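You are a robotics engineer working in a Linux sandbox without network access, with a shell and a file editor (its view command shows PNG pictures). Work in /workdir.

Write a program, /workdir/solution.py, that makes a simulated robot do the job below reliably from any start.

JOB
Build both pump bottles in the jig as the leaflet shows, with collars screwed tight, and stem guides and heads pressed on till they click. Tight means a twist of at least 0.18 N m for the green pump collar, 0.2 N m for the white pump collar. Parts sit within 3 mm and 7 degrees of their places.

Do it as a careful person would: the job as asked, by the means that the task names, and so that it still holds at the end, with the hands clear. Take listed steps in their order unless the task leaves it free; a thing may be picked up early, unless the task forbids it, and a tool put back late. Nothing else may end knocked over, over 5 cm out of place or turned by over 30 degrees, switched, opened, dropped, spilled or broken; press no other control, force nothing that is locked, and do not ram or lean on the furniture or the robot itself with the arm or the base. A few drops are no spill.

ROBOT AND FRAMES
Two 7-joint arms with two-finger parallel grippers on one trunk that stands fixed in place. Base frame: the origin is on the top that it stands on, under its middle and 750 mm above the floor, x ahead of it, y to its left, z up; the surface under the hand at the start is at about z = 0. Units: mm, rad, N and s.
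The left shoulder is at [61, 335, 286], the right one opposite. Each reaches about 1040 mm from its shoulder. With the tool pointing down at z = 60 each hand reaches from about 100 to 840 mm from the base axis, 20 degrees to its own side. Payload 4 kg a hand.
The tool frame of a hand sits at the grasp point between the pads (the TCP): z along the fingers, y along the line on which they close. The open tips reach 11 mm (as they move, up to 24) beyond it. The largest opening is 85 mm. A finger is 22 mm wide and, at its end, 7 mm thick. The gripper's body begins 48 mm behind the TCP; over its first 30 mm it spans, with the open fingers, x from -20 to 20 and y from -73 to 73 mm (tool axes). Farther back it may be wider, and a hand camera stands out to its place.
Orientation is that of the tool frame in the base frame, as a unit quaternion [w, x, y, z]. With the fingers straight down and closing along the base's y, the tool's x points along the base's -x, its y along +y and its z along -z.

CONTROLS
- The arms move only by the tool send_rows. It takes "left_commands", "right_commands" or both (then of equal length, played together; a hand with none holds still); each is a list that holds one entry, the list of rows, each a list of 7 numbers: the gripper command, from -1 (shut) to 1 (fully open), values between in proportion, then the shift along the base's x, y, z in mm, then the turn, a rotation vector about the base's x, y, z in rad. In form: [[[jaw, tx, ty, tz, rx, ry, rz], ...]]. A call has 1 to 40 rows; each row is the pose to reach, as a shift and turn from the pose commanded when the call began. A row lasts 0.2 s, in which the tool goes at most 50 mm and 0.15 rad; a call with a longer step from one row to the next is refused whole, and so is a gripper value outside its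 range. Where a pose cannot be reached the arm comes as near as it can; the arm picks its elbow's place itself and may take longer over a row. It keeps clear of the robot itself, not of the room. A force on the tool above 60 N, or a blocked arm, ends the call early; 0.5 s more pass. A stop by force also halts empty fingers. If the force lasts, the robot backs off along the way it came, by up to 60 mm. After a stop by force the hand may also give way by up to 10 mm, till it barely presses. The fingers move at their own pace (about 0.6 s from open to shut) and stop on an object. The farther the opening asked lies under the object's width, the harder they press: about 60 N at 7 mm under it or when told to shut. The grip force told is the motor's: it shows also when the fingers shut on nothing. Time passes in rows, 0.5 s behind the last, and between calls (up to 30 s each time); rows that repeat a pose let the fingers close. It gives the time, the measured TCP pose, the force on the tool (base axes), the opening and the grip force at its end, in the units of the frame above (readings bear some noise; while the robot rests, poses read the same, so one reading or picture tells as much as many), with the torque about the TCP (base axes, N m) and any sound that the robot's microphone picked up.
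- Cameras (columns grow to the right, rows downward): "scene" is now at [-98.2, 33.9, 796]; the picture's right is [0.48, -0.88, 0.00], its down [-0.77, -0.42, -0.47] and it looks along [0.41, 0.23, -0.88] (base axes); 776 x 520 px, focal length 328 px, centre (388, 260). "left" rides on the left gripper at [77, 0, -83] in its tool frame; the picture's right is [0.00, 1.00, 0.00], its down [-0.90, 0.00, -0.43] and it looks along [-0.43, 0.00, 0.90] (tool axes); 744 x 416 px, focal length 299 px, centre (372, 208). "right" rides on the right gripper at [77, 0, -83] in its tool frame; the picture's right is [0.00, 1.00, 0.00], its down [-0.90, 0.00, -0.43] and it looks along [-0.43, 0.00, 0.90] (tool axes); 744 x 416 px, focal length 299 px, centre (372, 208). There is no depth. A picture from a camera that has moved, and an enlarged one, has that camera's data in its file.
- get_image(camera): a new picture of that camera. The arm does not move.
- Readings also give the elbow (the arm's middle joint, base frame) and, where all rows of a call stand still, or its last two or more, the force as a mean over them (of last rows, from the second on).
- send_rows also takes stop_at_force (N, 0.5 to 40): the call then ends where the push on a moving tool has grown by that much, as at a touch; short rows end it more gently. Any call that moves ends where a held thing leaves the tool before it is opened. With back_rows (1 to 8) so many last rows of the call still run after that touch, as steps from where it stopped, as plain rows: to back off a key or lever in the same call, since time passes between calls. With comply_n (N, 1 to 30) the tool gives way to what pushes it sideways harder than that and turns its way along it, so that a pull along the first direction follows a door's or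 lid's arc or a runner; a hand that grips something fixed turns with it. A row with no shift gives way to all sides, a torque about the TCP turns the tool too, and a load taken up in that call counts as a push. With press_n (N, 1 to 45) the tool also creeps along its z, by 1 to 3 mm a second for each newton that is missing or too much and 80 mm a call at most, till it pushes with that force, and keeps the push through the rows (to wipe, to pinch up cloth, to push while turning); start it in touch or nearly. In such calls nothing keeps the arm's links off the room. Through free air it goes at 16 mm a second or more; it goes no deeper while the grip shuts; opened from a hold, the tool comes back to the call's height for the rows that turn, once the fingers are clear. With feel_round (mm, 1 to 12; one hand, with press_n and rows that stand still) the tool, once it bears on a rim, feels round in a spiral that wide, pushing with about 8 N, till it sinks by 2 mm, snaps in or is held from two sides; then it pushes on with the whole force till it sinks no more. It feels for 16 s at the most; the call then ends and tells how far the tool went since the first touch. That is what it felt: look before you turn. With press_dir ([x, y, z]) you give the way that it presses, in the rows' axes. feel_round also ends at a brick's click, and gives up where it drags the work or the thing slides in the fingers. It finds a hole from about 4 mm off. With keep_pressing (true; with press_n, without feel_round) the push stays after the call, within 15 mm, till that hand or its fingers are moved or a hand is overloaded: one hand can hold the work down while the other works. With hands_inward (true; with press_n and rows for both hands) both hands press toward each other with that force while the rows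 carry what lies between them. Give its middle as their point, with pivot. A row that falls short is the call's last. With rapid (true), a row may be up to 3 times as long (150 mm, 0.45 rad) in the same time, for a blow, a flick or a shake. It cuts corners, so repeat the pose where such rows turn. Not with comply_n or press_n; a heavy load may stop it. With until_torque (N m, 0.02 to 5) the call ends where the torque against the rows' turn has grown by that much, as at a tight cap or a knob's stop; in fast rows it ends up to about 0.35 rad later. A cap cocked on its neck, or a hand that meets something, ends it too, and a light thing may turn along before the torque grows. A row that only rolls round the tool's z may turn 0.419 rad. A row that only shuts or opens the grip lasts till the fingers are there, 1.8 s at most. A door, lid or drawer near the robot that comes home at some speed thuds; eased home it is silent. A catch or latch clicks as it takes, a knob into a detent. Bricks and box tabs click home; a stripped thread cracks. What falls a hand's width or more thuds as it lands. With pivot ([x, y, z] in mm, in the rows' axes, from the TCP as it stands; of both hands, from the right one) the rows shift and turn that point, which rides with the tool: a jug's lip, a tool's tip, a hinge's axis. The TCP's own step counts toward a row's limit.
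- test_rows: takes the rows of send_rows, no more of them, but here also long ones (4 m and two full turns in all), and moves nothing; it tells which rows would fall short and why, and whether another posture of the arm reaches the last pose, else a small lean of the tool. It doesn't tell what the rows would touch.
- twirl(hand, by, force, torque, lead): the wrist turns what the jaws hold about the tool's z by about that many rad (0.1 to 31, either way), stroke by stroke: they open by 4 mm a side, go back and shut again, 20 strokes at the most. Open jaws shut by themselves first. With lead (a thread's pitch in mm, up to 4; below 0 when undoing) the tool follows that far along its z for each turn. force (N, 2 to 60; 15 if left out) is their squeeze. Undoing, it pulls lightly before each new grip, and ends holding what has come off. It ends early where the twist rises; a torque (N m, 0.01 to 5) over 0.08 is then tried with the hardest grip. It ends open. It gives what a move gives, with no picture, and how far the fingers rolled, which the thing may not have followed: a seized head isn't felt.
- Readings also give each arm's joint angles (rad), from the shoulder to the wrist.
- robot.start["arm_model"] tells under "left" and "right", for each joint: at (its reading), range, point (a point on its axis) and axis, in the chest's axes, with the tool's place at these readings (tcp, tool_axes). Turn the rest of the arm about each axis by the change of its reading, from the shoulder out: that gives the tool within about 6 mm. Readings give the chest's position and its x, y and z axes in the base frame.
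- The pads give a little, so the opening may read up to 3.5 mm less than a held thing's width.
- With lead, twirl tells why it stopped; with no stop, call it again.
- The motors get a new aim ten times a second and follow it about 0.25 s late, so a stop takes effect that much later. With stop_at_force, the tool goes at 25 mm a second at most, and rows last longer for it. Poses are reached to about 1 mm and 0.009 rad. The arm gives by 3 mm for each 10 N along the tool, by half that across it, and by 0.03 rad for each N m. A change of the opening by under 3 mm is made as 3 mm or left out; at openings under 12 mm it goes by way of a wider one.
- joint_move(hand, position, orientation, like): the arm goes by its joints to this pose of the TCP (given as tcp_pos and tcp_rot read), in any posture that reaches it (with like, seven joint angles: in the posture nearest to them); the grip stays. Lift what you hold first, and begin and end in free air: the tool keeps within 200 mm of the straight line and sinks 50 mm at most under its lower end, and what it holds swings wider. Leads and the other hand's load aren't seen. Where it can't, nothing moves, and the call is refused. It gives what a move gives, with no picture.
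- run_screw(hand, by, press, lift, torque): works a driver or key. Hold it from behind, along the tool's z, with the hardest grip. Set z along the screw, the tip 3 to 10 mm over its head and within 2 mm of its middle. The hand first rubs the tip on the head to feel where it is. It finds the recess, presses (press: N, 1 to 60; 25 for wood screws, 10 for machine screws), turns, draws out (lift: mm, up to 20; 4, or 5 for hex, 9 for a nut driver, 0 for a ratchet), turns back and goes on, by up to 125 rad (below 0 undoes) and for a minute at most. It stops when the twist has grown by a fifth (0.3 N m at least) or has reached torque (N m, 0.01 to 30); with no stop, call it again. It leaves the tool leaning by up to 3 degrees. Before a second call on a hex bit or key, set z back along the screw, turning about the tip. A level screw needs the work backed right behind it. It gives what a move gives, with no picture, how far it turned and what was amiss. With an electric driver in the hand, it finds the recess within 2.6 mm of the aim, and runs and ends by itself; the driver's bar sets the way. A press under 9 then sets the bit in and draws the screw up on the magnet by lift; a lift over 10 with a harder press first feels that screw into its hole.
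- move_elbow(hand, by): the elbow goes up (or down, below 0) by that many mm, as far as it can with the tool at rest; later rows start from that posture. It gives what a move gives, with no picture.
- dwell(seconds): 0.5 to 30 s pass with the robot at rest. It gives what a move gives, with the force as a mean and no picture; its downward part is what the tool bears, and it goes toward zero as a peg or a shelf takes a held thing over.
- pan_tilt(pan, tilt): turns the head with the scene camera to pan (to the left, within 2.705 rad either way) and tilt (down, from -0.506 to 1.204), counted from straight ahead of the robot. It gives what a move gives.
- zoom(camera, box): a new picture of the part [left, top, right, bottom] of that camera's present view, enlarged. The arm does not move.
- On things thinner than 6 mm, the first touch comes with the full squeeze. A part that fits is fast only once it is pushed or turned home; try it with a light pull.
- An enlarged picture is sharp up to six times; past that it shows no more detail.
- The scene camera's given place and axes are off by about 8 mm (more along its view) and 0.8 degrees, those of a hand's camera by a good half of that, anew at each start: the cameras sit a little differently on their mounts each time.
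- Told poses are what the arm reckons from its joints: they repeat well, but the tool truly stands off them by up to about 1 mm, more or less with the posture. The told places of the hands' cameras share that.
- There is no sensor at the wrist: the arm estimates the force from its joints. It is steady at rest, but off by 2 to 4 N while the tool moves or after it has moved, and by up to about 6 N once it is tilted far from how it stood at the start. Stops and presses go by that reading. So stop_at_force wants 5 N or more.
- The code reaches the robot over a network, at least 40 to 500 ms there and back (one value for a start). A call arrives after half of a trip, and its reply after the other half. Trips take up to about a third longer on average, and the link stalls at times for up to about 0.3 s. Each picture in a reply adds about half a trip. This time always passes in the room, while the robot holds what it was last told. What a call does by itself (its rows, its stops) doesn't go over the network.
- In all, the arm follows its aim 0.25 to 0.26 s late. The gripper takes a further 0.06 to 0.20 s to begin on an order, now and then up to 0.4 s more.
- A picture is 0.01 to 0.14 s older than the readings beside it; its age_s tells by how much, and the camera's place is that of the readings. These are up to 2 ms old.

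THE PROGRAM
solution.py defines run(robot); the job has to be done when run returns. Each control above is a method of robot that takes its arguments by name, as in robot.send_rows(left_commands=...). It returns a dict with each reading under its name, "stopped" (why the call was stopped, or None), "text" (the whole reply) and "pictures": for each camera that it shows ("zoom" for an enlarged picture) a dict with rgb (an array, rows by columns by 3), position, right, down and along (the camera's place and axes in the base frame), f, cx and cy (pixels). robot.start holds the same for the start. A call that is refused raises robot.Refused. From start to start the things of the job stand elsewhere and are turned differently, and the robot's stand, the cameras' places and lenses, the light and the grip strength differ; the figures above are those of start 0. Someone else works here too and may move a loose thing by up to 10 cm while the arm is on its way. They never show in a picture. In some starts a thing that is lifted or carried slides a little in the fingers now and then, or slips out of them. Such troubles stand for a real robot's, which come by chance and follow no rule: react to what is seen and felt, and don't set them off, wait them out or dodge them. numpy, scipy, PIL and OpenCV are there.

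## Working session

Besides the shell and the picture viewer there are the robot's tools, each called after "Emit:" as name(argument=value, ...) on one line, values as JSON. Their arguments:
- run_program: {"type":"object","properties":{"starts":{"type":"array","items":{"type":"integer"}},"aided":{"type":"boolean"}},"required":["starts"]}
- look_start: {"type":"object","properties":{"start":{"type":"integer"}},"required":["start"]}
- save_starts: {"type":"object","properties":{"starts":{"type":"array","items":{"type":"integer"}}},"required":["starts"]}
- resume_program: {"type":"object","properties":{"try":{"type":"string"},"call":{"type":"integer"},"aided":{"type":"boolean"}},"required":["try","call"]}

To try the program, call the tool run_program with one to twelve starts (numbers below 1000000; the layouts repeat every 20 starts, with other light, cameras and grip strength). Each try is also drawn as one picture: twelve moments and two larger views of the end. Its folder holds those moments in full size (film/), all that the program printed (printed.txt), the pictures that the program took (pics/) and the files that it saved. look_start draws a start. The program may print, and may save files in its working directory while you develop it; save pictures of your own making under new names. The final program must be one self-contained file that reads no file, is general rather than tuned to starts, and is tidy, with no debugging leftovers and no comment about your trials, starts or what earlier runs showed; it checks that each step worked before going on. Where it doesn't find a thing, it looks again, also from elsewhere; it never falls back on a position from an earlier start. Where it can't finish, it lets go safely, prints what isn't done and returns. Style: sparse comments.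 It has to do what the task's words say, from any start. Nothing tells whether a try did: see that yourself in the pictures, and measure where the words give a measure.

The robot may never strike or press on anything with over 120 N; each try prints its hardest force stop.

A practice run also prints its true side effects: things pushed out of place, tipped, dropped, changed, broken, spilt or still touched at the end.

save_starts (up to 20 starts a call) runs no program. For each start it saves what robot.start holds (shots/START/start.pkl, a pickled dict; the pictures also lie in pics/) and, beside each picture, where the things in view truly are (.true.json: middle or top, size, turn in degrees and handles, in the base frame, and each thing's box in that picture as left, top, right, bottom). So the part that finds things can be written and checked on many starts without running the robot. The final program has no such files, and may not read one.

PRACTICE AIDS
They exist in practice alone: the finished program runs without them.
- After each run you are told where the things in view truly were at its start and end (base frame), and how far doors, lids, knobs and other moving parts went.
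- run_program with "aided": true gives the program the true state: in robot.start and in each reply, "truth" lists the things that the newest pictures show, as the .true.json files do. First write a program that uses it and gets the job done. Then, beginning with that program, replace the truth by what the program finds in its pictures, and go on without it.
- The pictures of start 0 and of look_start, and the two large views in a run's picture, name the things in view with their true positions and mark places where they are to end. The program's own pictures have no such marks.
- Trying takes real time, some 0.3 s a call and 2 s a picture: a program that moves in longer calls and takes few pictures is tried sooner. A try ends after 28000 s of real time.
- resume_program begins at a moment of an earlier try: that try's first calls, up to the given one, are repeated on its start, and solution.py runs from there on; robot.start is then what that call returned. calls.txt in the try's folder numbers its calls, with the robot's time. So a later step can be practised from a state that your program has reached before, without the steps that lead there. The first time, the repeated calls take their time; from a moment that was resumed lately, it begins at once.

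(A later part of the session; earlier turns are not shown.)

```bash
cd /workdir && wc -l src/*.py && cat src/h_job.py
```

```text
   214 src/a_geom.py
   165 src/b_view.py
   133 src/c_parts.py
   292 src/d_fit.py
   253 src/e_arm.py
   205 src/f_plan.py
   279 src/g_room.py
   459 src/h_job.py
    35 src/spy.py
  2035 total
# ---------------------------------------------------------------- moving parts about

LANDMARKS = {BOTTLE: [SOCKET], CHAMBER: [BOTTLE], BALL: [CHAMBER], SPRING: [CHAMBER], PISTON: [CHAMBER],
             COLLAR: [CHAMBER, PISTON], GUIDE: [PISTON, COLLAR], HEAD: [PISTON, GUIDE]}
OFFSETS = grid(*[np.arange(-15, 16) * .2] * 2, [0]).reshape(-1, 3)
PUSHES = 10, 17, 24, 31, 38, 45, 45
ATTEMPTS = 7


class Hopeless(Exception):
    """The job cannot be finished."""


class Handler(Bench):

    def go(self, arm, p, R, u):
        if not arm.travel(p, R, u, self.solids(arm)):
            raise Trouble(f'the {arm.side} arm finds no free way')

    def study(self, arm, parts, margin):
        X = np.concatenate([part.points() for part in parts])
        return develop(arm.look(np.concatenate([X + margin * way for way in CIRCLE[::12]])), parts[0].middle())

    def carrier(self):
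        return next((arm for arm in self.arms if arm.held), None)

    def rise(self, arm):
        """Goes straight up till the fingers and what they hold are above everything."""
        low = arm.holding().lowest() if arm.held else arm.p[2] + lowest(arm.R, finger_points(arm.gap))
        if low < self.ceiling() - 1:
            arm.line(arm.p + (self.ceiling() - low) * UP, step=30.)

    def options(self, part, slants, goal, near=()):
        """The ways to take a part and bring it to a goal; either end of a lying spring may come first."""
        ways = [part] + [part.flipped()] * bool(part.kind is SPRING and lean(part.R[:, 2]) > 1)
        solids = self.solids(None, [part]), self.solids(None, [part, *near])
        for arm in self.arms:
            for way in ways:
                for plan in plans(arm, way, slants, goal, self.ceiling(), *solids):
                    plan.cost += .6 * (not self.other(arm).parked())
                    yield plan

    def ways_in(self, part, pump):
        """Plans that bring a part straight into a pump; one that is pressed or screwed on has to be gripped square."""
        if part.kind.slants is SQUARE and lean(part.R[:, 2]) > .1:
            return []
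        return list(self.options(part, part.kind.slants, into_pump(part.kind, pump.axis, self.spout_axes), pump.parts.values()))

    def take(self, options):
        """Picks a part up by the cheapest of the plans; returns the arm."""
        plan = min(options, key=lambda plan: plan.cost)
        arm, part, kind = plan.arm, plan.part, plan.part.kind
        self.make_way(arm)
        arm.failed.append(plan.start[1])
        arm.grip(plan.opening)
        self.go(arm, *plan.start)
        views = [self.study(arm, [part], 20)]
        p, R = part.foot + part.R @ plan.grip[0], part.R @ plan.grip[1]
        arm.move(p - HOVER * R[:, 2], R)
        views.append(self.study(arm, [part], 12))
        self.forget(part)
        self.last_seen[kind], screens = part.middle(), self.screens()
        seen = refined(part, views, screens)
        note('take', part, arm.side, 'cost %.1f slant %.2f' % (plan.cost, lean(-plan.grip[1][:, 2])), plan.opening, seen.foot, difference(seen, part), round(rating(seen, views, screens), 2))  #dbg
        if rating(seen, views, screens) < .42:
            arm.failed.pop()
            raise Trouble(f'the {part} is not where it was')
        self.loose.append(seen)
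        p, R = seen.foot + seen.R @ plan.grip[0], seen.R @ plan.grip[1]
        if finger_room(p[None], R[None], [plan.opening], self.solids(None, [seen])) < -1.5:
            raise Trouble(f'the {part} has to be taken another way')
        arm.move(p - 32 * R[:, 2], R)
        if arm.touch(p, 3.) and norm(arm.p - p) > 2:
            raise Trouble(f'the fingers met something on their way to the {part}')
        arm.grip(0)
        self.forget(seen)
        self.fallen.add(kind)
        p, R = arm.measured()
        held = seen.carried(-R.T @ p, R.T)
        squared = rotvec(swing(held.R[:, 2], unit(held.R[:, 2] * vec(1, 0, 1))))
        arm.held = moved(held, np.r_[0, -held.at(kind.levels[0])[1], 0, squared])
        note('   gap', arm.gap, arm.read('grasp_force'), held.middle())  #dbg
        arm.holding()
        arm.line(arm.p + 25 * UP, step=6.)
        self.rise(arm)
        arm.holding()
        return arm

    def bring(self, arm, goal, near=()):
        """Carries the held part to where the camera overlooks a goal; returns how it is to be put there."""
        way = placing(arm, arm.held.kind, arm.hold(), goal, self.ceiling(), self.solids(None, near), arm.joints())
        if not way:
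            raise Trouble(f'the {arm.held} cannot be put down with this grip')
        self.make_way(arm)
        self.go(arm, *way.start)
        return way

    def examine(self, arm, marks):
        """A picture of the marks and the held part, whose place in the hand it measures."""
        view = self.study(arm, marks + [arm.holding()], 7)
        p, R = view.hand
        arm.held = in_hand(arm.held.carried(p, R), view).carried(-R.T @ p, R.T)
        return view

    def set_down(self, arm):
        """Puts the held part on a free spot of the table."""
        way = self.bring(arm, onto_table(arm.held.kind, *self.free_spots(arm.p)))
        self.examine(arm, [])
        p, R = arm.pose_for(way.foot, way.axes)
        arm.move(vec(*p[:2], arm.p[2]), R)
        arm.move(p + 30 * UP)
        arm.touch(p - 4 * UP, 2.)
        note('   set down', arm.held, arm.holding().foot, way.foot)  #dbg
        if arm.holding().lowest() > 8:
            self.fittings.setdefault('unknown', []).append(ball(arm.holding().middle() - 20 * UP, 20))
            raise Trouble(f'something lies under the {arm.held}')
        part = arm.release()
        part.foot[2] -= part.lowest()
        self.loose.append(part)
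        self.rise(arm)

    def shove(self, options):
        """Pushes a part along the table by the cheapest of the plans, and looks where it has gone."""
        cost, arm, part, start, p = min(options, key=lambda option: option[0])
        note('shove', part, cost, arm.side, start[1][:, 1:].T)  #dbg
        self.make_way(arm)
        arm.failed.append(start[1])
        arm.grip(0)
        self.go(arm, *start)
        way = start[1][:, 1]
        if arm.touch(p, 5.) and norm(arm.p - p) > 3:
            raise Trouble(f'the fingers met something on their way to the {part}')
        arm.touch(arm.p + SHOVE * way, 5.)
        self.forget(part)
        self.last_seen[part.kind] = part.middle() + arm.p - p
        self.fallen.add(part.kind)
        arm.line(arm.p - 8 * way)
        self.rise(arm)
        self.hunt(part.kind)

    def rearrange(self, parts):
        """Moves one of the parts to open ground, pushing it if it cannot be gripped; returns whether there was a way."""
        options = [plan for part in parts for plan in self.options(part, ANY, onto_table(part.kind, *self.free_spots(part.foot)))]
        if options:
            self.set_down(self.take(options))
            return True
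        options = [option for part in parts for arm in self.arms for option in shoves(arm, part, self.ceiling(), self.solids(None, [part]))]
        if options:
            self.shove(options)
        return bool(options)

    def recover(self):
        """Gets both hands into free air, and notes where a part was lost."""
        for arm in sorted(self.arms, key=lambda arm: -arm.p[2]):
            arm.call('dwell', seconds=.5)
            arm.resync()
            if arm.held and not arm.holds():
                self.last_seen[arm.held.kind], arm.held = arm.p, None
            if not arm.held and arm.read('grasp_force') > 4:
                arm.ease()
                arm.grip(min(arm.gap + 14, 85))
            self.rise(arm)

    def persist(self, step, *arguments, attempts=ATTEMPTS):
        """Repeats a step till it works, getting the hands clear in between; returns whether it did."""
        for arm in self.arms:
            arm.failed = []
        for _ in range(attempts):
            try:
                step(*arguments)
                return True
            except (Trouble, self.robot.Refused) as trouble:
                print(trouble)
                note('TROUBLE')  #dbg
                self.recover()
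        return False


# ---------------------------------------------------------------- the job

class Job(Handler):

    def sight(self, arm, pump, kinds):
        """Measures where the pump's axis is."""
        marks, screens = [pump.parts[kind] for kind in kinds], self.screens(pump.parts.values())
        view = self.examine(arm, marks) if arm.held else self.study(arm, marks, 7)
        shift, score = level_shift(marks, [view], screens + (arm.holding().screens() if arm.held else []), 5)
        note('   sight', shift, round(score, 2), pump.axis + shift[:2])  #dbg
        if score < .5:
            self.jig_doubted = True
            raise Trouble(f'the {marks[0]} is not where it was')
        pump.shift(shift)

    def feel_in(self, arm, pump, axes, pecks):
        """Lowers the held part into the pump; where it lands on an edge, it tries the likeliest other places."""
        kind, axis = arm.held.kind, vec(*pump.axis, 0)
        rest = rest_height(kind, *arm.hold())
        likely, errors, height = (1 + norm(OFFSETS) ** 2) ** -2, [np.zeros(3)], kind.entry
        arm.move(*arm.pose_for(axis + (self.ceiling() - 10) * UP, axes))
        for _ in range(pecks):
            aim = OFFSETS[likely.argmax()] - np.mean(errors, 0)
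            arm.move(*arm.pose_for(axis + aim + height * UP, axes))
            arm.touch(arm.p + (rest - 2.5 * (rest == kind.rest) - height) * UP, 1.2)
            part = arm.holding()
            landed, height = (part.middle() - axis) * vec(1, 1, 0), min(part.foot[2] + 3, kind.entry + 3)
            note('   felt', aim[:2], landed[:2], round(part.foot[2], 1), arm.read('ft_force'))  #dbg
            if part.foot[2] < rest + 2.5 and (kind not in (GUIDE, HEAD) or self.press(arm)):
                return True
            likely = likely * (1 - .9 * np.exp(-2 * norm(OFFSETS - landed) ** 2))
            errors.append(landed - aim)
        return False

    def press(self, arm):
        """Presses the held part on, harder and harder, till it clicks; returns False for a head that has missed its stem."""
        start = aim = arm.read('tcp_pos')
        outward, last = unit((aim - SHOULDER[arm.side]) * vec(1, 1, 0)), 4

        def push(force):
            nonlocal last
            back = (aim - arm.read('tcp_pos')) * vec(1, 1, 0) - .06 * (force - last) * outward
            rows, last = np.outer(np.minimum(np.arange(1, 9) / 4, 1), np.r_[back, 0, 0, 0]), force
            text = arm.rows(rows, press_n=force, press_dir=[0, 0, -1], keep_pressing=True)['text']
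            note('   press', force, arm.read('tcp_pos') - start, round(arm.holding().foot[2], 1), arm.read('ft_force'))  #dbg
            return 'snap' in text or 'click' in text
        for force in PUSHES:
            clicked = push(force)
            missed = arm.held.kind is HEAD and force > 15 and start[2] - arm.read('tcp_pos')[2] < 1 and not clicked
            if clicked or missed:
                break
        aim = arm.read('tcp_pos')
        for force in [last / 2] * (last > 20) + [3]:
            clicked |= push(force)
        if not (clicked or missed):
            raise Trouble(f'the {arm.held} does not click')
        return clicked

    def put_in(self, arm, pump):
        kind = arm.held.kind
        way = self.bring(arm, into_pump(kind, pump.axis, self.spout_axes), pump.parts.values())
        for _ in range(3):
            self.sight(arm, pump, LANDMARKS[kind])
            if self.feel_in(arm, pump, way.axes, 8):
                break
            self.rise(arm)
            arm.move(*way.start[:2])
        else:
            raise Trouble(f'the {arm.held} does not go in')
        arm.release()
        self.last_seen[kind], part = vec(*pump.axis, 0), pump.fitted(kind, self.spout_axes)
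        if kind is HEAD:
            pump.parts[HEAD] = part
            self.aim_spout(arm, pump, way)
        elif kind in (BALL, SPRING):
            self.accept(pump, part, self.look_down(arm, pump, kind))
        else:
            seen, score = self.look_over(arm, pump, part, way)
            upright = abs(seen.foot[2] - part.foot[2]) < 4.5 and lean(seen.R[:, 2]) < .1
            self.accept(pump, part, 1 if kind is GUIDE else ramp(score, .6, .78) * (1 if upright else .5))
        self.fallen.discard(kind)

    def look_over(self, arm, pump, part, way):
        """Looks from two places at a part that was just let go; returns how it is seen, and how plainly."""
        arm.move(arm.p + (max(self.ceiling(), part.at(part.kind.height)[2] + 18) + 30 - arm.p[2]) * UP)
        views = [self.study(arm, [part], 8)]
        arm.move(way.start[0] + max(arm.p[2] - way.start[0][2], 0) * UP, way.start[1])
        views.append(self.study(arm, [part], 8))
        seen, score = relocated(part, views, self.screens(pump.parts.values()))
        note('   check', part, difference(seen, part), round(score, 2))  #dbg
        return seen, score

    def look_down(self, arm, pump, kind):
        """Looks down the chamber; returns from 0 to 1 how surely it holds the ball or the spring."""
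        self.rise(arm)
        chamber = pump.parts[CHAMBER]
        try:
            arm.vantage(vec(*pump.axis, MOUTH), 190, UP, ALL_ROUND, self.solids(arm), [0])
        except Trouble:
            arm = self.other(arm)
            self.make_way(arm)
            arm.vantage(vec(*pump.axis, MOUTH), 190, UP, ALL_ROUND, self.solids(arm), [0])
        view = self.study(arm, [chamber], 8)
        shine = glint(kind, view, pump.axis + level_shift([chamber], [view], (), 3)[0][:2])
        note('   bore', kind.name, round(shine, 2))  #dbg
        return ramp(shine, .2, .3) if kind is BALL else ramp(shine, .12, .2)

    def accept(self, pump, part, sure):
        """Counts a part as put in, unless it is plainly absent or turns up beside its place."""
        if sure < 1:
            missing = len(self.missing(part.kind))
            self.hunt(part.kind, 1)
            self.forget(part)
            if not sure or len(self.missing(part.kind)) < missing:
                raise Trouble(f'the {part} has not stayed in its place')
        pump.parts[part.kind] = part

    def aim_spout(self, arm, pump, way):
        """Turns a head that has clicked on till its spout points along the jig."""
        head, p, R = pump.parts[HEAD], arm.p, arm.R
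        for _ in range(3):
            seen, score = self.look_over(arm, pump, head, way)
            error = difference(seen, head)[5]
            if abs(error) < .05 or score < .55:
                return
            arm.move(vec(*p[:2], arm.p[2]), about(2, error) @ R)
            arm.touch(p, 3.)
            arm.grip(HEAD.width - 4)
            arm.line(arm.p, R)
            arm.grip(HEAD.width + 10)

    def fetch(self, kind, pump):
        """Picks up a suitable part, setting it down first where it cannot be gripped as it lies; returns the arm."""
        self.hunt(kind)
        for _ in range(4):
            parts = [part for part in self.loose if str(part) == str(pump.model(kind))]
            options = [plan for part in parts for plan in self.ways_in(part, pump)]
            if options:
                return self.take(options)
            if not self.rearrange(parts):
                break
        raise Hopeless(f"the {pump.model(kind)} cannot be {'gripped' if parts else 'found'}")

    def install(self, kind, pump):
        if kind in pump.parts:
            return
        arm = self.carrier()
        if self.jig_doubted:
            self.jig_doubted = False
            self.follow_jig(self.other(arm) if arm else self.left)
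        if arm and (self.regrip or arm.held.kind is not kind):
            self.set_down(arm)
            arm = None
        self.regrip = bool(arm)
        self.put_in(arm or self.fetch(kind, pump), pump)

    def crowded(self, part):
        """Whether a part would be hard to take once the pumps beside it have been built up to its step."""
        step, later = ORDER.index(part.kind), copy.copy(self)
        later.loose = [other for other in self.loose if ORDER.index(other.kind) >= step]
        later.pumps = [Pump(pump.glass, pump.trim, socket) for pump, socket in zip(self.pumps, self.sockets)]
        for pump in later.pumps:
            pump.parts.update({kind: pump.fitted(kind, self.spout_axes) for kind in ORDER[:step + 1]})
        own = [pump for pump in later.pumps if str(pump.model(part.kind)) == str(part)][-1]
        del own.parts[part.kind]
        return not any(plan.cost < 7 for plan in later.ways_in(part, own))

    def tidy(self):
        """Moves parts that lie too near the jig to open ground."""
        if self.carrier():
            self.set_down(self.carrier())
        for kind in ORDER[3:]:
            for _ in range(3):
                near = [part for part in self.loose if part.kind is kind and norm(self.sockets - part.middle()).min() < 130]
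                if not self.rearrange([part for part in near if self.crowded(part)]):
                    break

    def twist(self, arm):
        """The mean torque on a still hand against a clockwise turn."""
        readings = []
        for _ in range(3):
            arm.call('dwell', seconds=.5)
            readings.append(arm.read('wrist_torque')[2])
        return np.mean(readings)

    def screw(self, pump):
        """Screws a collar tight with one hand while the other holds the bottle."""
        if self.jig_doubted:
            self.jig_doubted = False
            self.follow_jig(self.left)
        solids = self.solids(None, pump.parts.values())
        options = [option for arm in self.arms for option in screwings(arm, self.other(arm), pump.axis, self.ceiling(), solids)]
        if not options:
            raise Hopeless(f'the {pump.glass} bottle cannot be held')
        cost, holder, over, hold, first, length = min(options, key=lambda option: option[0])
        note('screw plan', round(cost, 1), holder.side, -over[1][:, 2], over[2], -first[1][:, 2], first[2], round(length, 2))  #dbg
        arm, collar = self.other(holder), pump.parts[COLLAR]
        self.make_way(holder)
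        holder.failed.append(over[1])
        holder.grip(85)
        self.go(holder, *over)
        if holder.touch(hold, 5.):
            raise Trouble(f'the hand met something on its way to the {pump.glass} bottle')
        holder.grip(52)
        note('   hold', holder.gap, holder.read('grasp_force'), holder.read('ft_force'))  #dbg
        arm.grip(COLLAR_GAP)
        self.go(arm, *first)
        self.sight(arm, pump, [PISTON, COLLAR])
        arm.move(vec(*wrench_place(pump.axis, 0, first[1])[:2], arm.p[2]))
        self.wind(arm, pump, first[1], length)
        arm.move(*first[:2])
        holder.grip(85)
        self.make_way(holder)
        holder.move(over[0])
        pump.tight = True

    def wind(self, arm, pump, start, length):
        """Turns the collar stroke by stroke till the hand feels it tight."""
        rolls = np.linspace(0, length, int(length / .13) + 2)
        R, collar, squeeze = about(2, -rolls) @ start, pump.parts[COLLAR], 4.
        for _ in range(int(20 / length) + 4):
            path = wrench_place(pump.axis, collar.foot[2], R) - np.outer(rolls, PITCH / (2 * np.pi) * UP)
            arm.line(path[0], R[0], 8.)
            if pump.twist > .3:
                return
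            arm.grip(COLLAR.width - squeeze)
            if abs(arm.gap - COLLAR.width) > 3.5:
                raise Trouble(f'the {collar} is not between the fingers')
            before = arm.measured()[1]
            reply = arm.rows(np.c_[path - path[0], -np.outer(rolls, UP)][1:], press_n=7, press_dir=[0, 0, -1], until_torque=.3)
            rolled = -rotvec(arm.measured()[1] @ before.T)[2]
            pump.turned += rolled
            collar.foot[2] = max(COLLAR.rest - pump.turned * PITCH / (2 * np.pi), COLLAR.seat)
            note('   stroke', round(rolled, 2), round(pump.turned, 2), arm.read('tcp_pos') - path[0], arm.gap, arm.read('grasp_force'), arm.read('ft_force'), bool(reply['stopped']))  #dbg
            trying = pump.turned > (7 if reply['stopped'] else 12)
            if trying:
                arm.rows(np.outer(np.arange(1, 6) / 5, [0, 0, 0, 0, 0, -.15]))
                twist = self.twist(arm)
            arm.ease()
            arm.grip(COLLAR_GAP)
            if trying:
                pump.twist = twist - self.twist(arm)
                note('   twist', round(pump.twist, 2))  #dbg
                squeeze = min(squeeze + .7 * (pump.turned > 9.5), 7)
        raise Trouble(f'the {collar} does not come tight')

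    def build(self):
        self.jig_doubted = False
        if not self.persist(self.explore, attempts=3):
            raise Hopeless('the work cannot be made out')
        self.persist(self.tidy, attempts=3)
        for kind in ORDER:
            for pump in self.pumps:
                self.regrip = False
                if not self.persist(self.install, kind, pump):
                    raise Hopeless(f'the {pump.model(kind)} will not go into the {pump.glass} pump')
                if kind is COLLAR and not self.persist(self.screw, pump, attempts=4):
                    raise Hopeless(f'the {pump.trim} collar cannot be screwed tight')

    def withdraw(self):
        """Puts down what is still held and takes both hands away."""
        arm = self.carrier()
        if arm:
            self.set_down(arm)
        for arm in self.arms:
            arm.park(self.solids(arm))


def run(robot):
    job = Job(robot)
    try:
        job.build()
        print('Both pumps are built.')
        job.follow_jig(job.left)  #dbg
    except Hopeless as reason:
        print(f'Stopped: {reason}.')
        for pump in job.pumps:
            undone = [kind.name for kind in ORDER if kind not in pump.parts] + ['tightening the collar'] * (not pump.tight)
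            print(f"Not done on the {pump.glass} bottle: {', '.join(undone) or 'nothing'}.")
        job.recover()
    job.persist(job.withdraw, attempts=3)
```

```bash
cd /workdir && cat src/g_room.py
```

```text
# ---------------------------------------------------------------- finding the way round the work

COLOURS = ('blue', 'green'), ('brown', 'white')
SMALL_PARTS, TALL_PARTS, PATCH = vec(70, -195, 0), vec(60, 175, 0), vec(150, 125)
PEGS = (-100, 5.5, 14), (-60, 4.2, 19), (-20, 8, 19), (100, 4, 19)


class Pump:
    """A socket of the jig and what has been put into it."""

    def __init__(self, glass, trim, socket):
        self.glass, self.trim = glass, trim
        self.parts = {SOCKET: Part(SOCKET, glass, socket.copy())}
        self.axis = socket[:2].copy()
        self.turned, self.twist, self.tight = 0., 0., False

    def model(self, kind):
        colours = {BOTTLE: self.glass, CHAMBER: 'cream', PISTON: 'cream', BALL: 'steel', SPRING: 'steel'}
        return Part(kind, colours.get(kind, self.trim), bare=CHAMBER_BARE * (kind is CHAMBER))

    def fitted(self, kind, axes):
        """The part as it looks when it has just been put in."""
        foot = vec(*self.axis, kind.rest if kind is COLLAR else kind.seat)
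        return Part(kind, self.model(kind).colour, foot, axes, {CHAMBER: CHAMBER_BARE, PISTON: 32.}.get(kind, 0.))

    def shift(self, shift):
        self.axis = self.axis + shift[:2]
        for part in self.parts.values():
            part.foot = part.foot + shift


class Bench:
    """Both arms, and what is known of the things round them."""

    def __init__(self, robot):
        self.robot, self.readings = robot, dict(robot.start)
        self.arms = [Arm(robot, side, self.readings) for side in SHOULDER]
        self.left, self.right = self.arms
        self.fixed = [block((-300, -1200, -200), (1200, 1200, 0)), Rod(vec(0, 0, 0), vec(0, 0, 130), 65),
                      Rod(vec(0, 0, 0), vec(-40, 0, 850), 45)]
        self.fixed += [Rod(s * vec(1, 1, 0), s + 30 * UP, 58) for s in SHOULDER.values()]
        self.fittings, self.loose, self.pumps, self.pedestals = {}, [], [], []
        self.last_seen, self.fallen, self.vacated = {}, set(), []
        self.jig_doubted = False

    def other(self, arm):
        return self.arms[arm is self.left]

    def known(self):
        return self.loose + [part for pump in self.pumps for part in pump.parts.values() if part.kind is not SOCKET]

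    def ceiling(self):
        """The height over which things are carried."""
        return max([141] + [part.points()[:, 2].max() for part in self.known()]) + 18

    def solids(self, arm=None, without=()):
        things = self.fixed + [s for group in self.fittings.values() for s in group]
        things += [s for part in self.known() if part not in without for s in part.solids()]
        return things + (self.other(arm).solids() if arm else [])

    def make_way(self, arm):
        self.other(arm).park(self.solids(self.other(arm)))

    def set_jig(self, sockets):
        self.sockets, self.jig = sockets, sockets.mean(0) * vec(1, 1, 0)
        along = unit(sockets[0] - sockets[1])
        self.jig_axes = np.stack([np.cross(along, UP), along, UP], 1)
        self.spout_axes = self.jig_axes @ about(2, np.pi / 2)
        self.fittings['jig'] = [Box(self.jig + UP * JIG_TOP / 2, self.jig_axes, (50.5, 90.5, JIG_TOP / 2))]

    def find_jig(self):
        """Finds the jig, the wall and the leaflet roughly, with the head's camera."""
        view = View(self.robot.start['pictures']['scene'])
        pan, tilt = self.readings['head pan, tilt']
        for turned in (0, .35, -.35, None):
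            sockets = find_rings(view, vec(300, 100, 0), 500, 2.)
            if sockets is not None:
                break
            if turned is None:
                raise Trouble('the jig is not to be seen')
            if not turned:
                for arm in self.arms:
                    arm.park(self.solids(arm))
            self.robot.pan_tilt(pan=pan + turned, tilt=tilt)
            view = View(self.robot.get_image(camera='scene')['pictures']['scene'])
        self.set_jig(sockets)
        self.borders = [(point - self.jig, inward) for _, point, inward in room_borders(view, self.jig)]
        self.fence()
        self.fittings['parts board'] = [block(self.jig + vec(-200, -400, 0), self.jig + vec(300, -90, 70))]
        self.fittings['rack'] = [block(self.jig + vec(-130, 90, 0), self.jig + vec(300, 400, 145))]

    def fence(self):
        """Keeps the arms off the wall, the leaflet and the unexplored side of the table."""
        (wall, into_wall), (leaflet, into_leaflet) = self.borders
        axes = np.stack([into_wall, np.cross(UP, into_wall), UP], 1)
        self.fittings['wall'] = [Box(self.jig + wall + 195 * into_wall, axes, (200, 1500, 1500))]
        axes = np.stack([into_leaflet, np.cross(UP, into_leaflet), UP], 1) @ about(1, .38)
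        self.fittings['leaflet'] = [Box(self.jig + leaflet + axes @ vec(292, 0, 0), axes, (300, 900, 310))]
        self.fittings['clutter'] = [block((170, -1100, 0), (1100, self.jig[1] - 430, 270))]

    def calibrate(self, arm):
        """Fits the camera's mounting and the jig's place to views of the two rings."""
        self.make_way(arm)
        views, edges = [], []
        roll = np.pi / 2 if arm is self.left else -np.pi / 2
        for way, shift in ((1, -115), (1, 55), (-1, 55), (-1, -115), (0, -80), (0, 30), (2, -30)):
            arm.vantage(self.jig + vec(0, shift, JIG_TOP), 235, UP, [way * roll], self.solids(arm))
            view = arm.look(self.jig + grid([-65, 65], [-105, 105], [JIG_TOP]).reshape(-1, 3) @ self.jig_axes.T)
            rough = find_rings(view, self.jig, 140, 1.)
            note('cal', arm.side, arm.p, arm.joints(), rough is not None)  #dbg
            if rough is None:
                continue
            views.append(view)
            edges.append([ring_edge(view, centre) for centre in rough])
            if len(views) >= 4:
                arm.first_view.correct(fit_rings(views[-4:], edges[-4:], rough)[1])
                sockets, correction, misfit = fit_rings(views[-4:], edges[-4:], rough, more=pad_misfit(arm.first_view, arm.first_gap))
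                if misfit < .5 and abs(correction).max() < 25:
                    self.set_jig(sockets)
                    bare = sockets.mean(0) + grid([-44, -40, 40, 44], [-6, 0, 6], [0]).reshape(-1, 3) @ self.jig_axes.T
                    arm.correction = correction
                    arm.cast = np.median([tones(view.rectified(bare)) for view in views], (0, 1)) * vec(0, 1, 1)
                    note('fit', sockets[:, :2].ravel(), correction, arm.cast, round(misfit, 3))  #dbg
                    return
        raise Trouble(f'the {arm.side} camera does not see the jig well')

    def follow_jig(self, arm):
        """Where there is doubt, looks whether the jig has been moved; what stands in it goes along."""
        if not self.jig_doubted:
            return
        self.jig_doubted = False
        self.make_way(arm)
        arm.vantage(self.jig + JIG_TOP * UP, 380, UP, ALL_ROUND[::4], self.solids(arm))
        view = arm.look(self.jig + grid([-200, 200], [-200, 200], [JIG_TOP]).reshape(-1, 3))
        rough = find_rings(view, self.jig, 230, 1.)
        if rough is not None:
            sockets, _, misfit = fit_rings([view], [[ring_edge(view, centre) for centre in rough]], rough, arm.correction)
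            note('jig', sockets - self.sockets, misfit)  #dbg
            if misfit < .8 and norm(sockets - self.sockets).max() > 2:
                for pump, shift in zip(self.pumps, sockets - self.sockets):
                    pump.shift(shift)
                self.set_jig(sockets)

    def views_of(self, arm, centre, half):
        """Pictures of a level patch from four sides."""
        self.make_way(arm)
        corners, views = centre + grid([-half[0], half[0]], [-half[1], half[1]], [0]).reshape(-1, 3), []
        for azimuth in np.radians([-45, 45, 135, -135]):
            arm.vantage(centre, max(2.6 * half[1], 230) + centre[2] / 2, unit(UP + .55 * heading(azimuth)), [0, np.pi], self.solids(arm))
            views.append(develop(arm.look(corners), centre))
        return views

    def find_board(self, views, centre):
        """Finds the parts board by its outline; the balls are looked for on its pedestals."""
        span = np.arange(-250, 250, 1.)
        X = grid(centre[0] + span, centre[1] + span, [BOARD_TOP])[:, :, 0]
        mask = (hull(views, 'not wood', X) > .6) & (clearance(X[..., None, :], 0, self.fittings['jig'] + self.fittings['leaflet']) > 5)
        mask = cv2.morphologyEx(np.uint8(mask), cv2.MORPH_OPEN, cv2.getStructuringElement(cv2.MORPH_ELLIPSE, (81, 81)))
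        for contour in cv2.findContours(mask, cv2.RETR_EXTERNAL, cv2.CHAIN_APPROX_NONE)[0]:
            corners = cv2.boxPoints(cv2.minAreaRect(contour))[:, ::-1] + X[0, 0, :2]
            short, long = sorted(np.diff(corners[:3], axis=0), key=norm)
            note('board', corners.mean(0), norm(long), norm(short), np.degrees(np.arctan2(long[1], long[0])))  #dbg
            if abs(norm(long) - 244) < 12 and abs(norm(short) - 124) < 12:
                middle, axes = vec(*corners.mean(0), 0), about(2, wrap(2 * np.arctan2(long[1], long[0])) / 2)
                places = {x: [middle + axes @ vec(x, y, 0) for y in (-35, 25)] for x, _, _ in PEGS}
                self.fittings['parts board'] = [Box(middle, axes, (122, 62, BOARD_TOP))]
                self.fittings['pegs'] = [Rod(foot, foot + top * UP, radius) for x, radius, top in PEGS for foot in places[x]]
                self.pedestals = [foot + BALL_FOOT * UP for foot in places[PEGS[0][0]]]
                return

    def find_rack(self):
        """Places the rack by the chambers that hang in it."""
        feet = [part.foot * vec(1, 1, 0) for part in self.loose if part.kind is CHAMBER and lean(part.R[:, 2]) < .2]
        if len(feet) == 2 and abs(norm(feet[0] - feet[1]) - 70) < 4:
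            along, middle = unit(feet[0] - feet[1]), (feet[0] + feet[1]) / 2
            axes = np.stack([np.cross(along, UP), along, UP], 1)
            self.fittings['rack'] = [Box(middle + (RACK_TOP - 3) * UP, axes, (30, 70, 3))]
            self.fittings['rack posts'] = [Box(middle + axes @ vec(0, y, 62), axes, (28, 6, 62)) for y in (-62, 62)]
        elif feet and 'rack posts' not in self.fittings:
            self.fittings['rack'] = [Rod(foot, foot + RACK_TOP * UP, 45) for foot in feet]

    def screens(self, without=()):
        boxes = self.fittings['jig'] + (self.fittings['rack'] if 'rack posts' in self.fittings else [])
        return boxes + [box for part in self.known() if part not in without for box in part.screens()]

    def missing(self, *kinds):
        """Models of the parts of these kinds whose place is not known."""
        models = [pump.model(kind) for pump in self.pumps for kind in ORDER]
        for part in self.known() + [arm.held for arm in self.arms if arm.held]:
            models.remove(next(model for model in models if str(model) == str(part)))
        return [model for model in models if model.kind in kinds]

    def forget(self, part):
        """Notes that a loose part is no longer at its place."""
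        self.loose = [other for other in self.loose if norm(other.middle() - part.middle()) > 5]
        self.last_seen[part.kind] = part.middle()
        self.vacated.append(part)

    def suspicion(self, part):
        """How often such a part has been found gone from this place."""
        return sum(other.kind is part.kind and norm(other.middle() - part.middle()) < 8 for other in self.vacated)

    def survey(self, centre, kinds, tumbled=False):
        """Looks over a patch of the table for the missing parts of some kinds, and for those that have left it."""
        tall = tumbled or BOTTLE in kinds or CHAMBER in kinds
        arm = self.left if centre[1] > self.jig[1] - 60 else self.right
        views = self.views_of(arm, vec(*centre[:2], 70 if tall else 15), PATCH)
        for part in self.loose:
            screens = self.screens([part])
            if (abs(part.middle() - centre)[:2] < PATCH).all() and (support(part, views, screens)[1] > 15).sum() > 2:
                if rating(refined(part, views, screens), views, screens) < .3 and part.kind is not BALL:
                    note('gone', part, part.foot)  #dbg
                    self.forget(part)
                    kinds = [*kinds, part.kind]
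        if self.missing(BALL) and BALL in kinds:
            self.find_board(views, centre)
            self.find_balls(views)
        low, high = vec(*centre[:2] - PATCH - 45, 1), vec(*centre[:2] + PATCH + 45, 200 if tumbled else 146 if tall else 64)
        for group in ([CHAMBER], [kind for kind in ORDER if kind not in (CHAMBER, BALL)]):
            solids = self.fixed + [solid for name in ('jig', 'wall', 'leaflet') for solid in self.fittings[name]]
            solids += [solid for part in self.known() for solid in part.solids()]
            found = search(self.missing(*set(group) & set(kinds)), views, low, high, solids, self.screens(), tumbled)
            self.admit([part for part in found if self.borne(part, solids)])
            self.find_rack()

    def borne(self, part, solids):
        """Whether a part so placed would neither stick in something nor float."""
        X = part.points()
        return clearance(X, 0, solids) > -3.5 and (part.lowest() < CHAMBER_FOOT + 3 or clearance(X, 0, self.solids()) < 3)

    def admit(self, found):
        """Takes the likeliest of the parts found for the missing ones."""
        for part in found:
            part.score -= .15 * self.suspicion(part)
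        self.found = found  #dbg
        for part in sorted(found, key=lambda part: -part.score + .3 * (part.kind is SPRING)):
            wanted = str(part) in map(str, self.missing(part.kind))
            if wanted and part.score > .45 and not any(overlap(part, other) or overlap(other, part) for other in self.loose):
                note('found', part, part.foot, part.R[:, 2], round(part.score, 2))  #dbg
                self.loose.append(part)

    def find_balls(self, views):
        screens = self.screens()
        for part in [refined(Part(BALL, 'steel', foot), views, screens) for foot in self.pedestals]:
            note('ball', part.foot, rating(part, views, screens))  #dbg
            if self.missing(BALL) and self.suspicion(part) < 2 and not any(overlap(part, other) for other in self.loose):
                self.loose.append(part)

    def hunt(self, kind, patches=6):
        """Looks for the missing parts of a kind, where one was last seen and then farther round."""
        usual = self.jig + (TALL_PARTS if kind in (BOTTLE, CHAMBER) else SMALL_PARTS)
        centres = [self.last_seen.get(kind, usual), usual, self.jig + vec(30, 0, 0)]
        centres += [usual + shift for shift in (vec(-130, 0, 0), vec(130, 0, 0), (usual - self.jig) * vec(0, .6, 0))]
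        for k, centre in enumerate(centres[:patches]):
            if self.missing(kind):
                try:
                    self.survey(centre, [kind], k > 0 or kind in self.fallen)
                except Trouble as trouble:
                    print(trouble)

    def free_spots(self, near):
        """A few bare places on the table with room round them and away from the pumps, and their costs."""
        X = self.jig + grid(np.arange(-80, 201, 20), np.arange(-340, 100, 20), [0]).reshape(-1, 3)
        room = clearance(X[:, None] + 3 * UP, 0, self.solids()[1:], 70.)
        apart = np.min([norm(X[:, :2] - pump.axis) for pump in self.pumps], 0)
        cost = (70 - room) / 10 + np.maximum(150 - apart, 0) / 20 + norm((X - near)[:, :2]) / 150 + 99 * (room < 35)
        chosen = []
        for i in cheapest(cost, 200)[0]:
            if len(chosen) < 4 and all(norm(X[i] - X[k]) > 70 for k in chosen):
                chosen.append(i)
        return X[chosen], cost[chosen]

    def explore(self):
        self.find_jig()
        self.calibrate(self.right)
        self.pumps = [Pump(glass, trim, socket) for (glass, trim), socket in zip(COLOURS, self.sockets)]
        self.survey(self.jig + SMALL_PARTS, ORDER[2:])
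        self.calibrate(self.left)
        self.survey(self.jig + TALL_PARTS, ORDER[:2])
```

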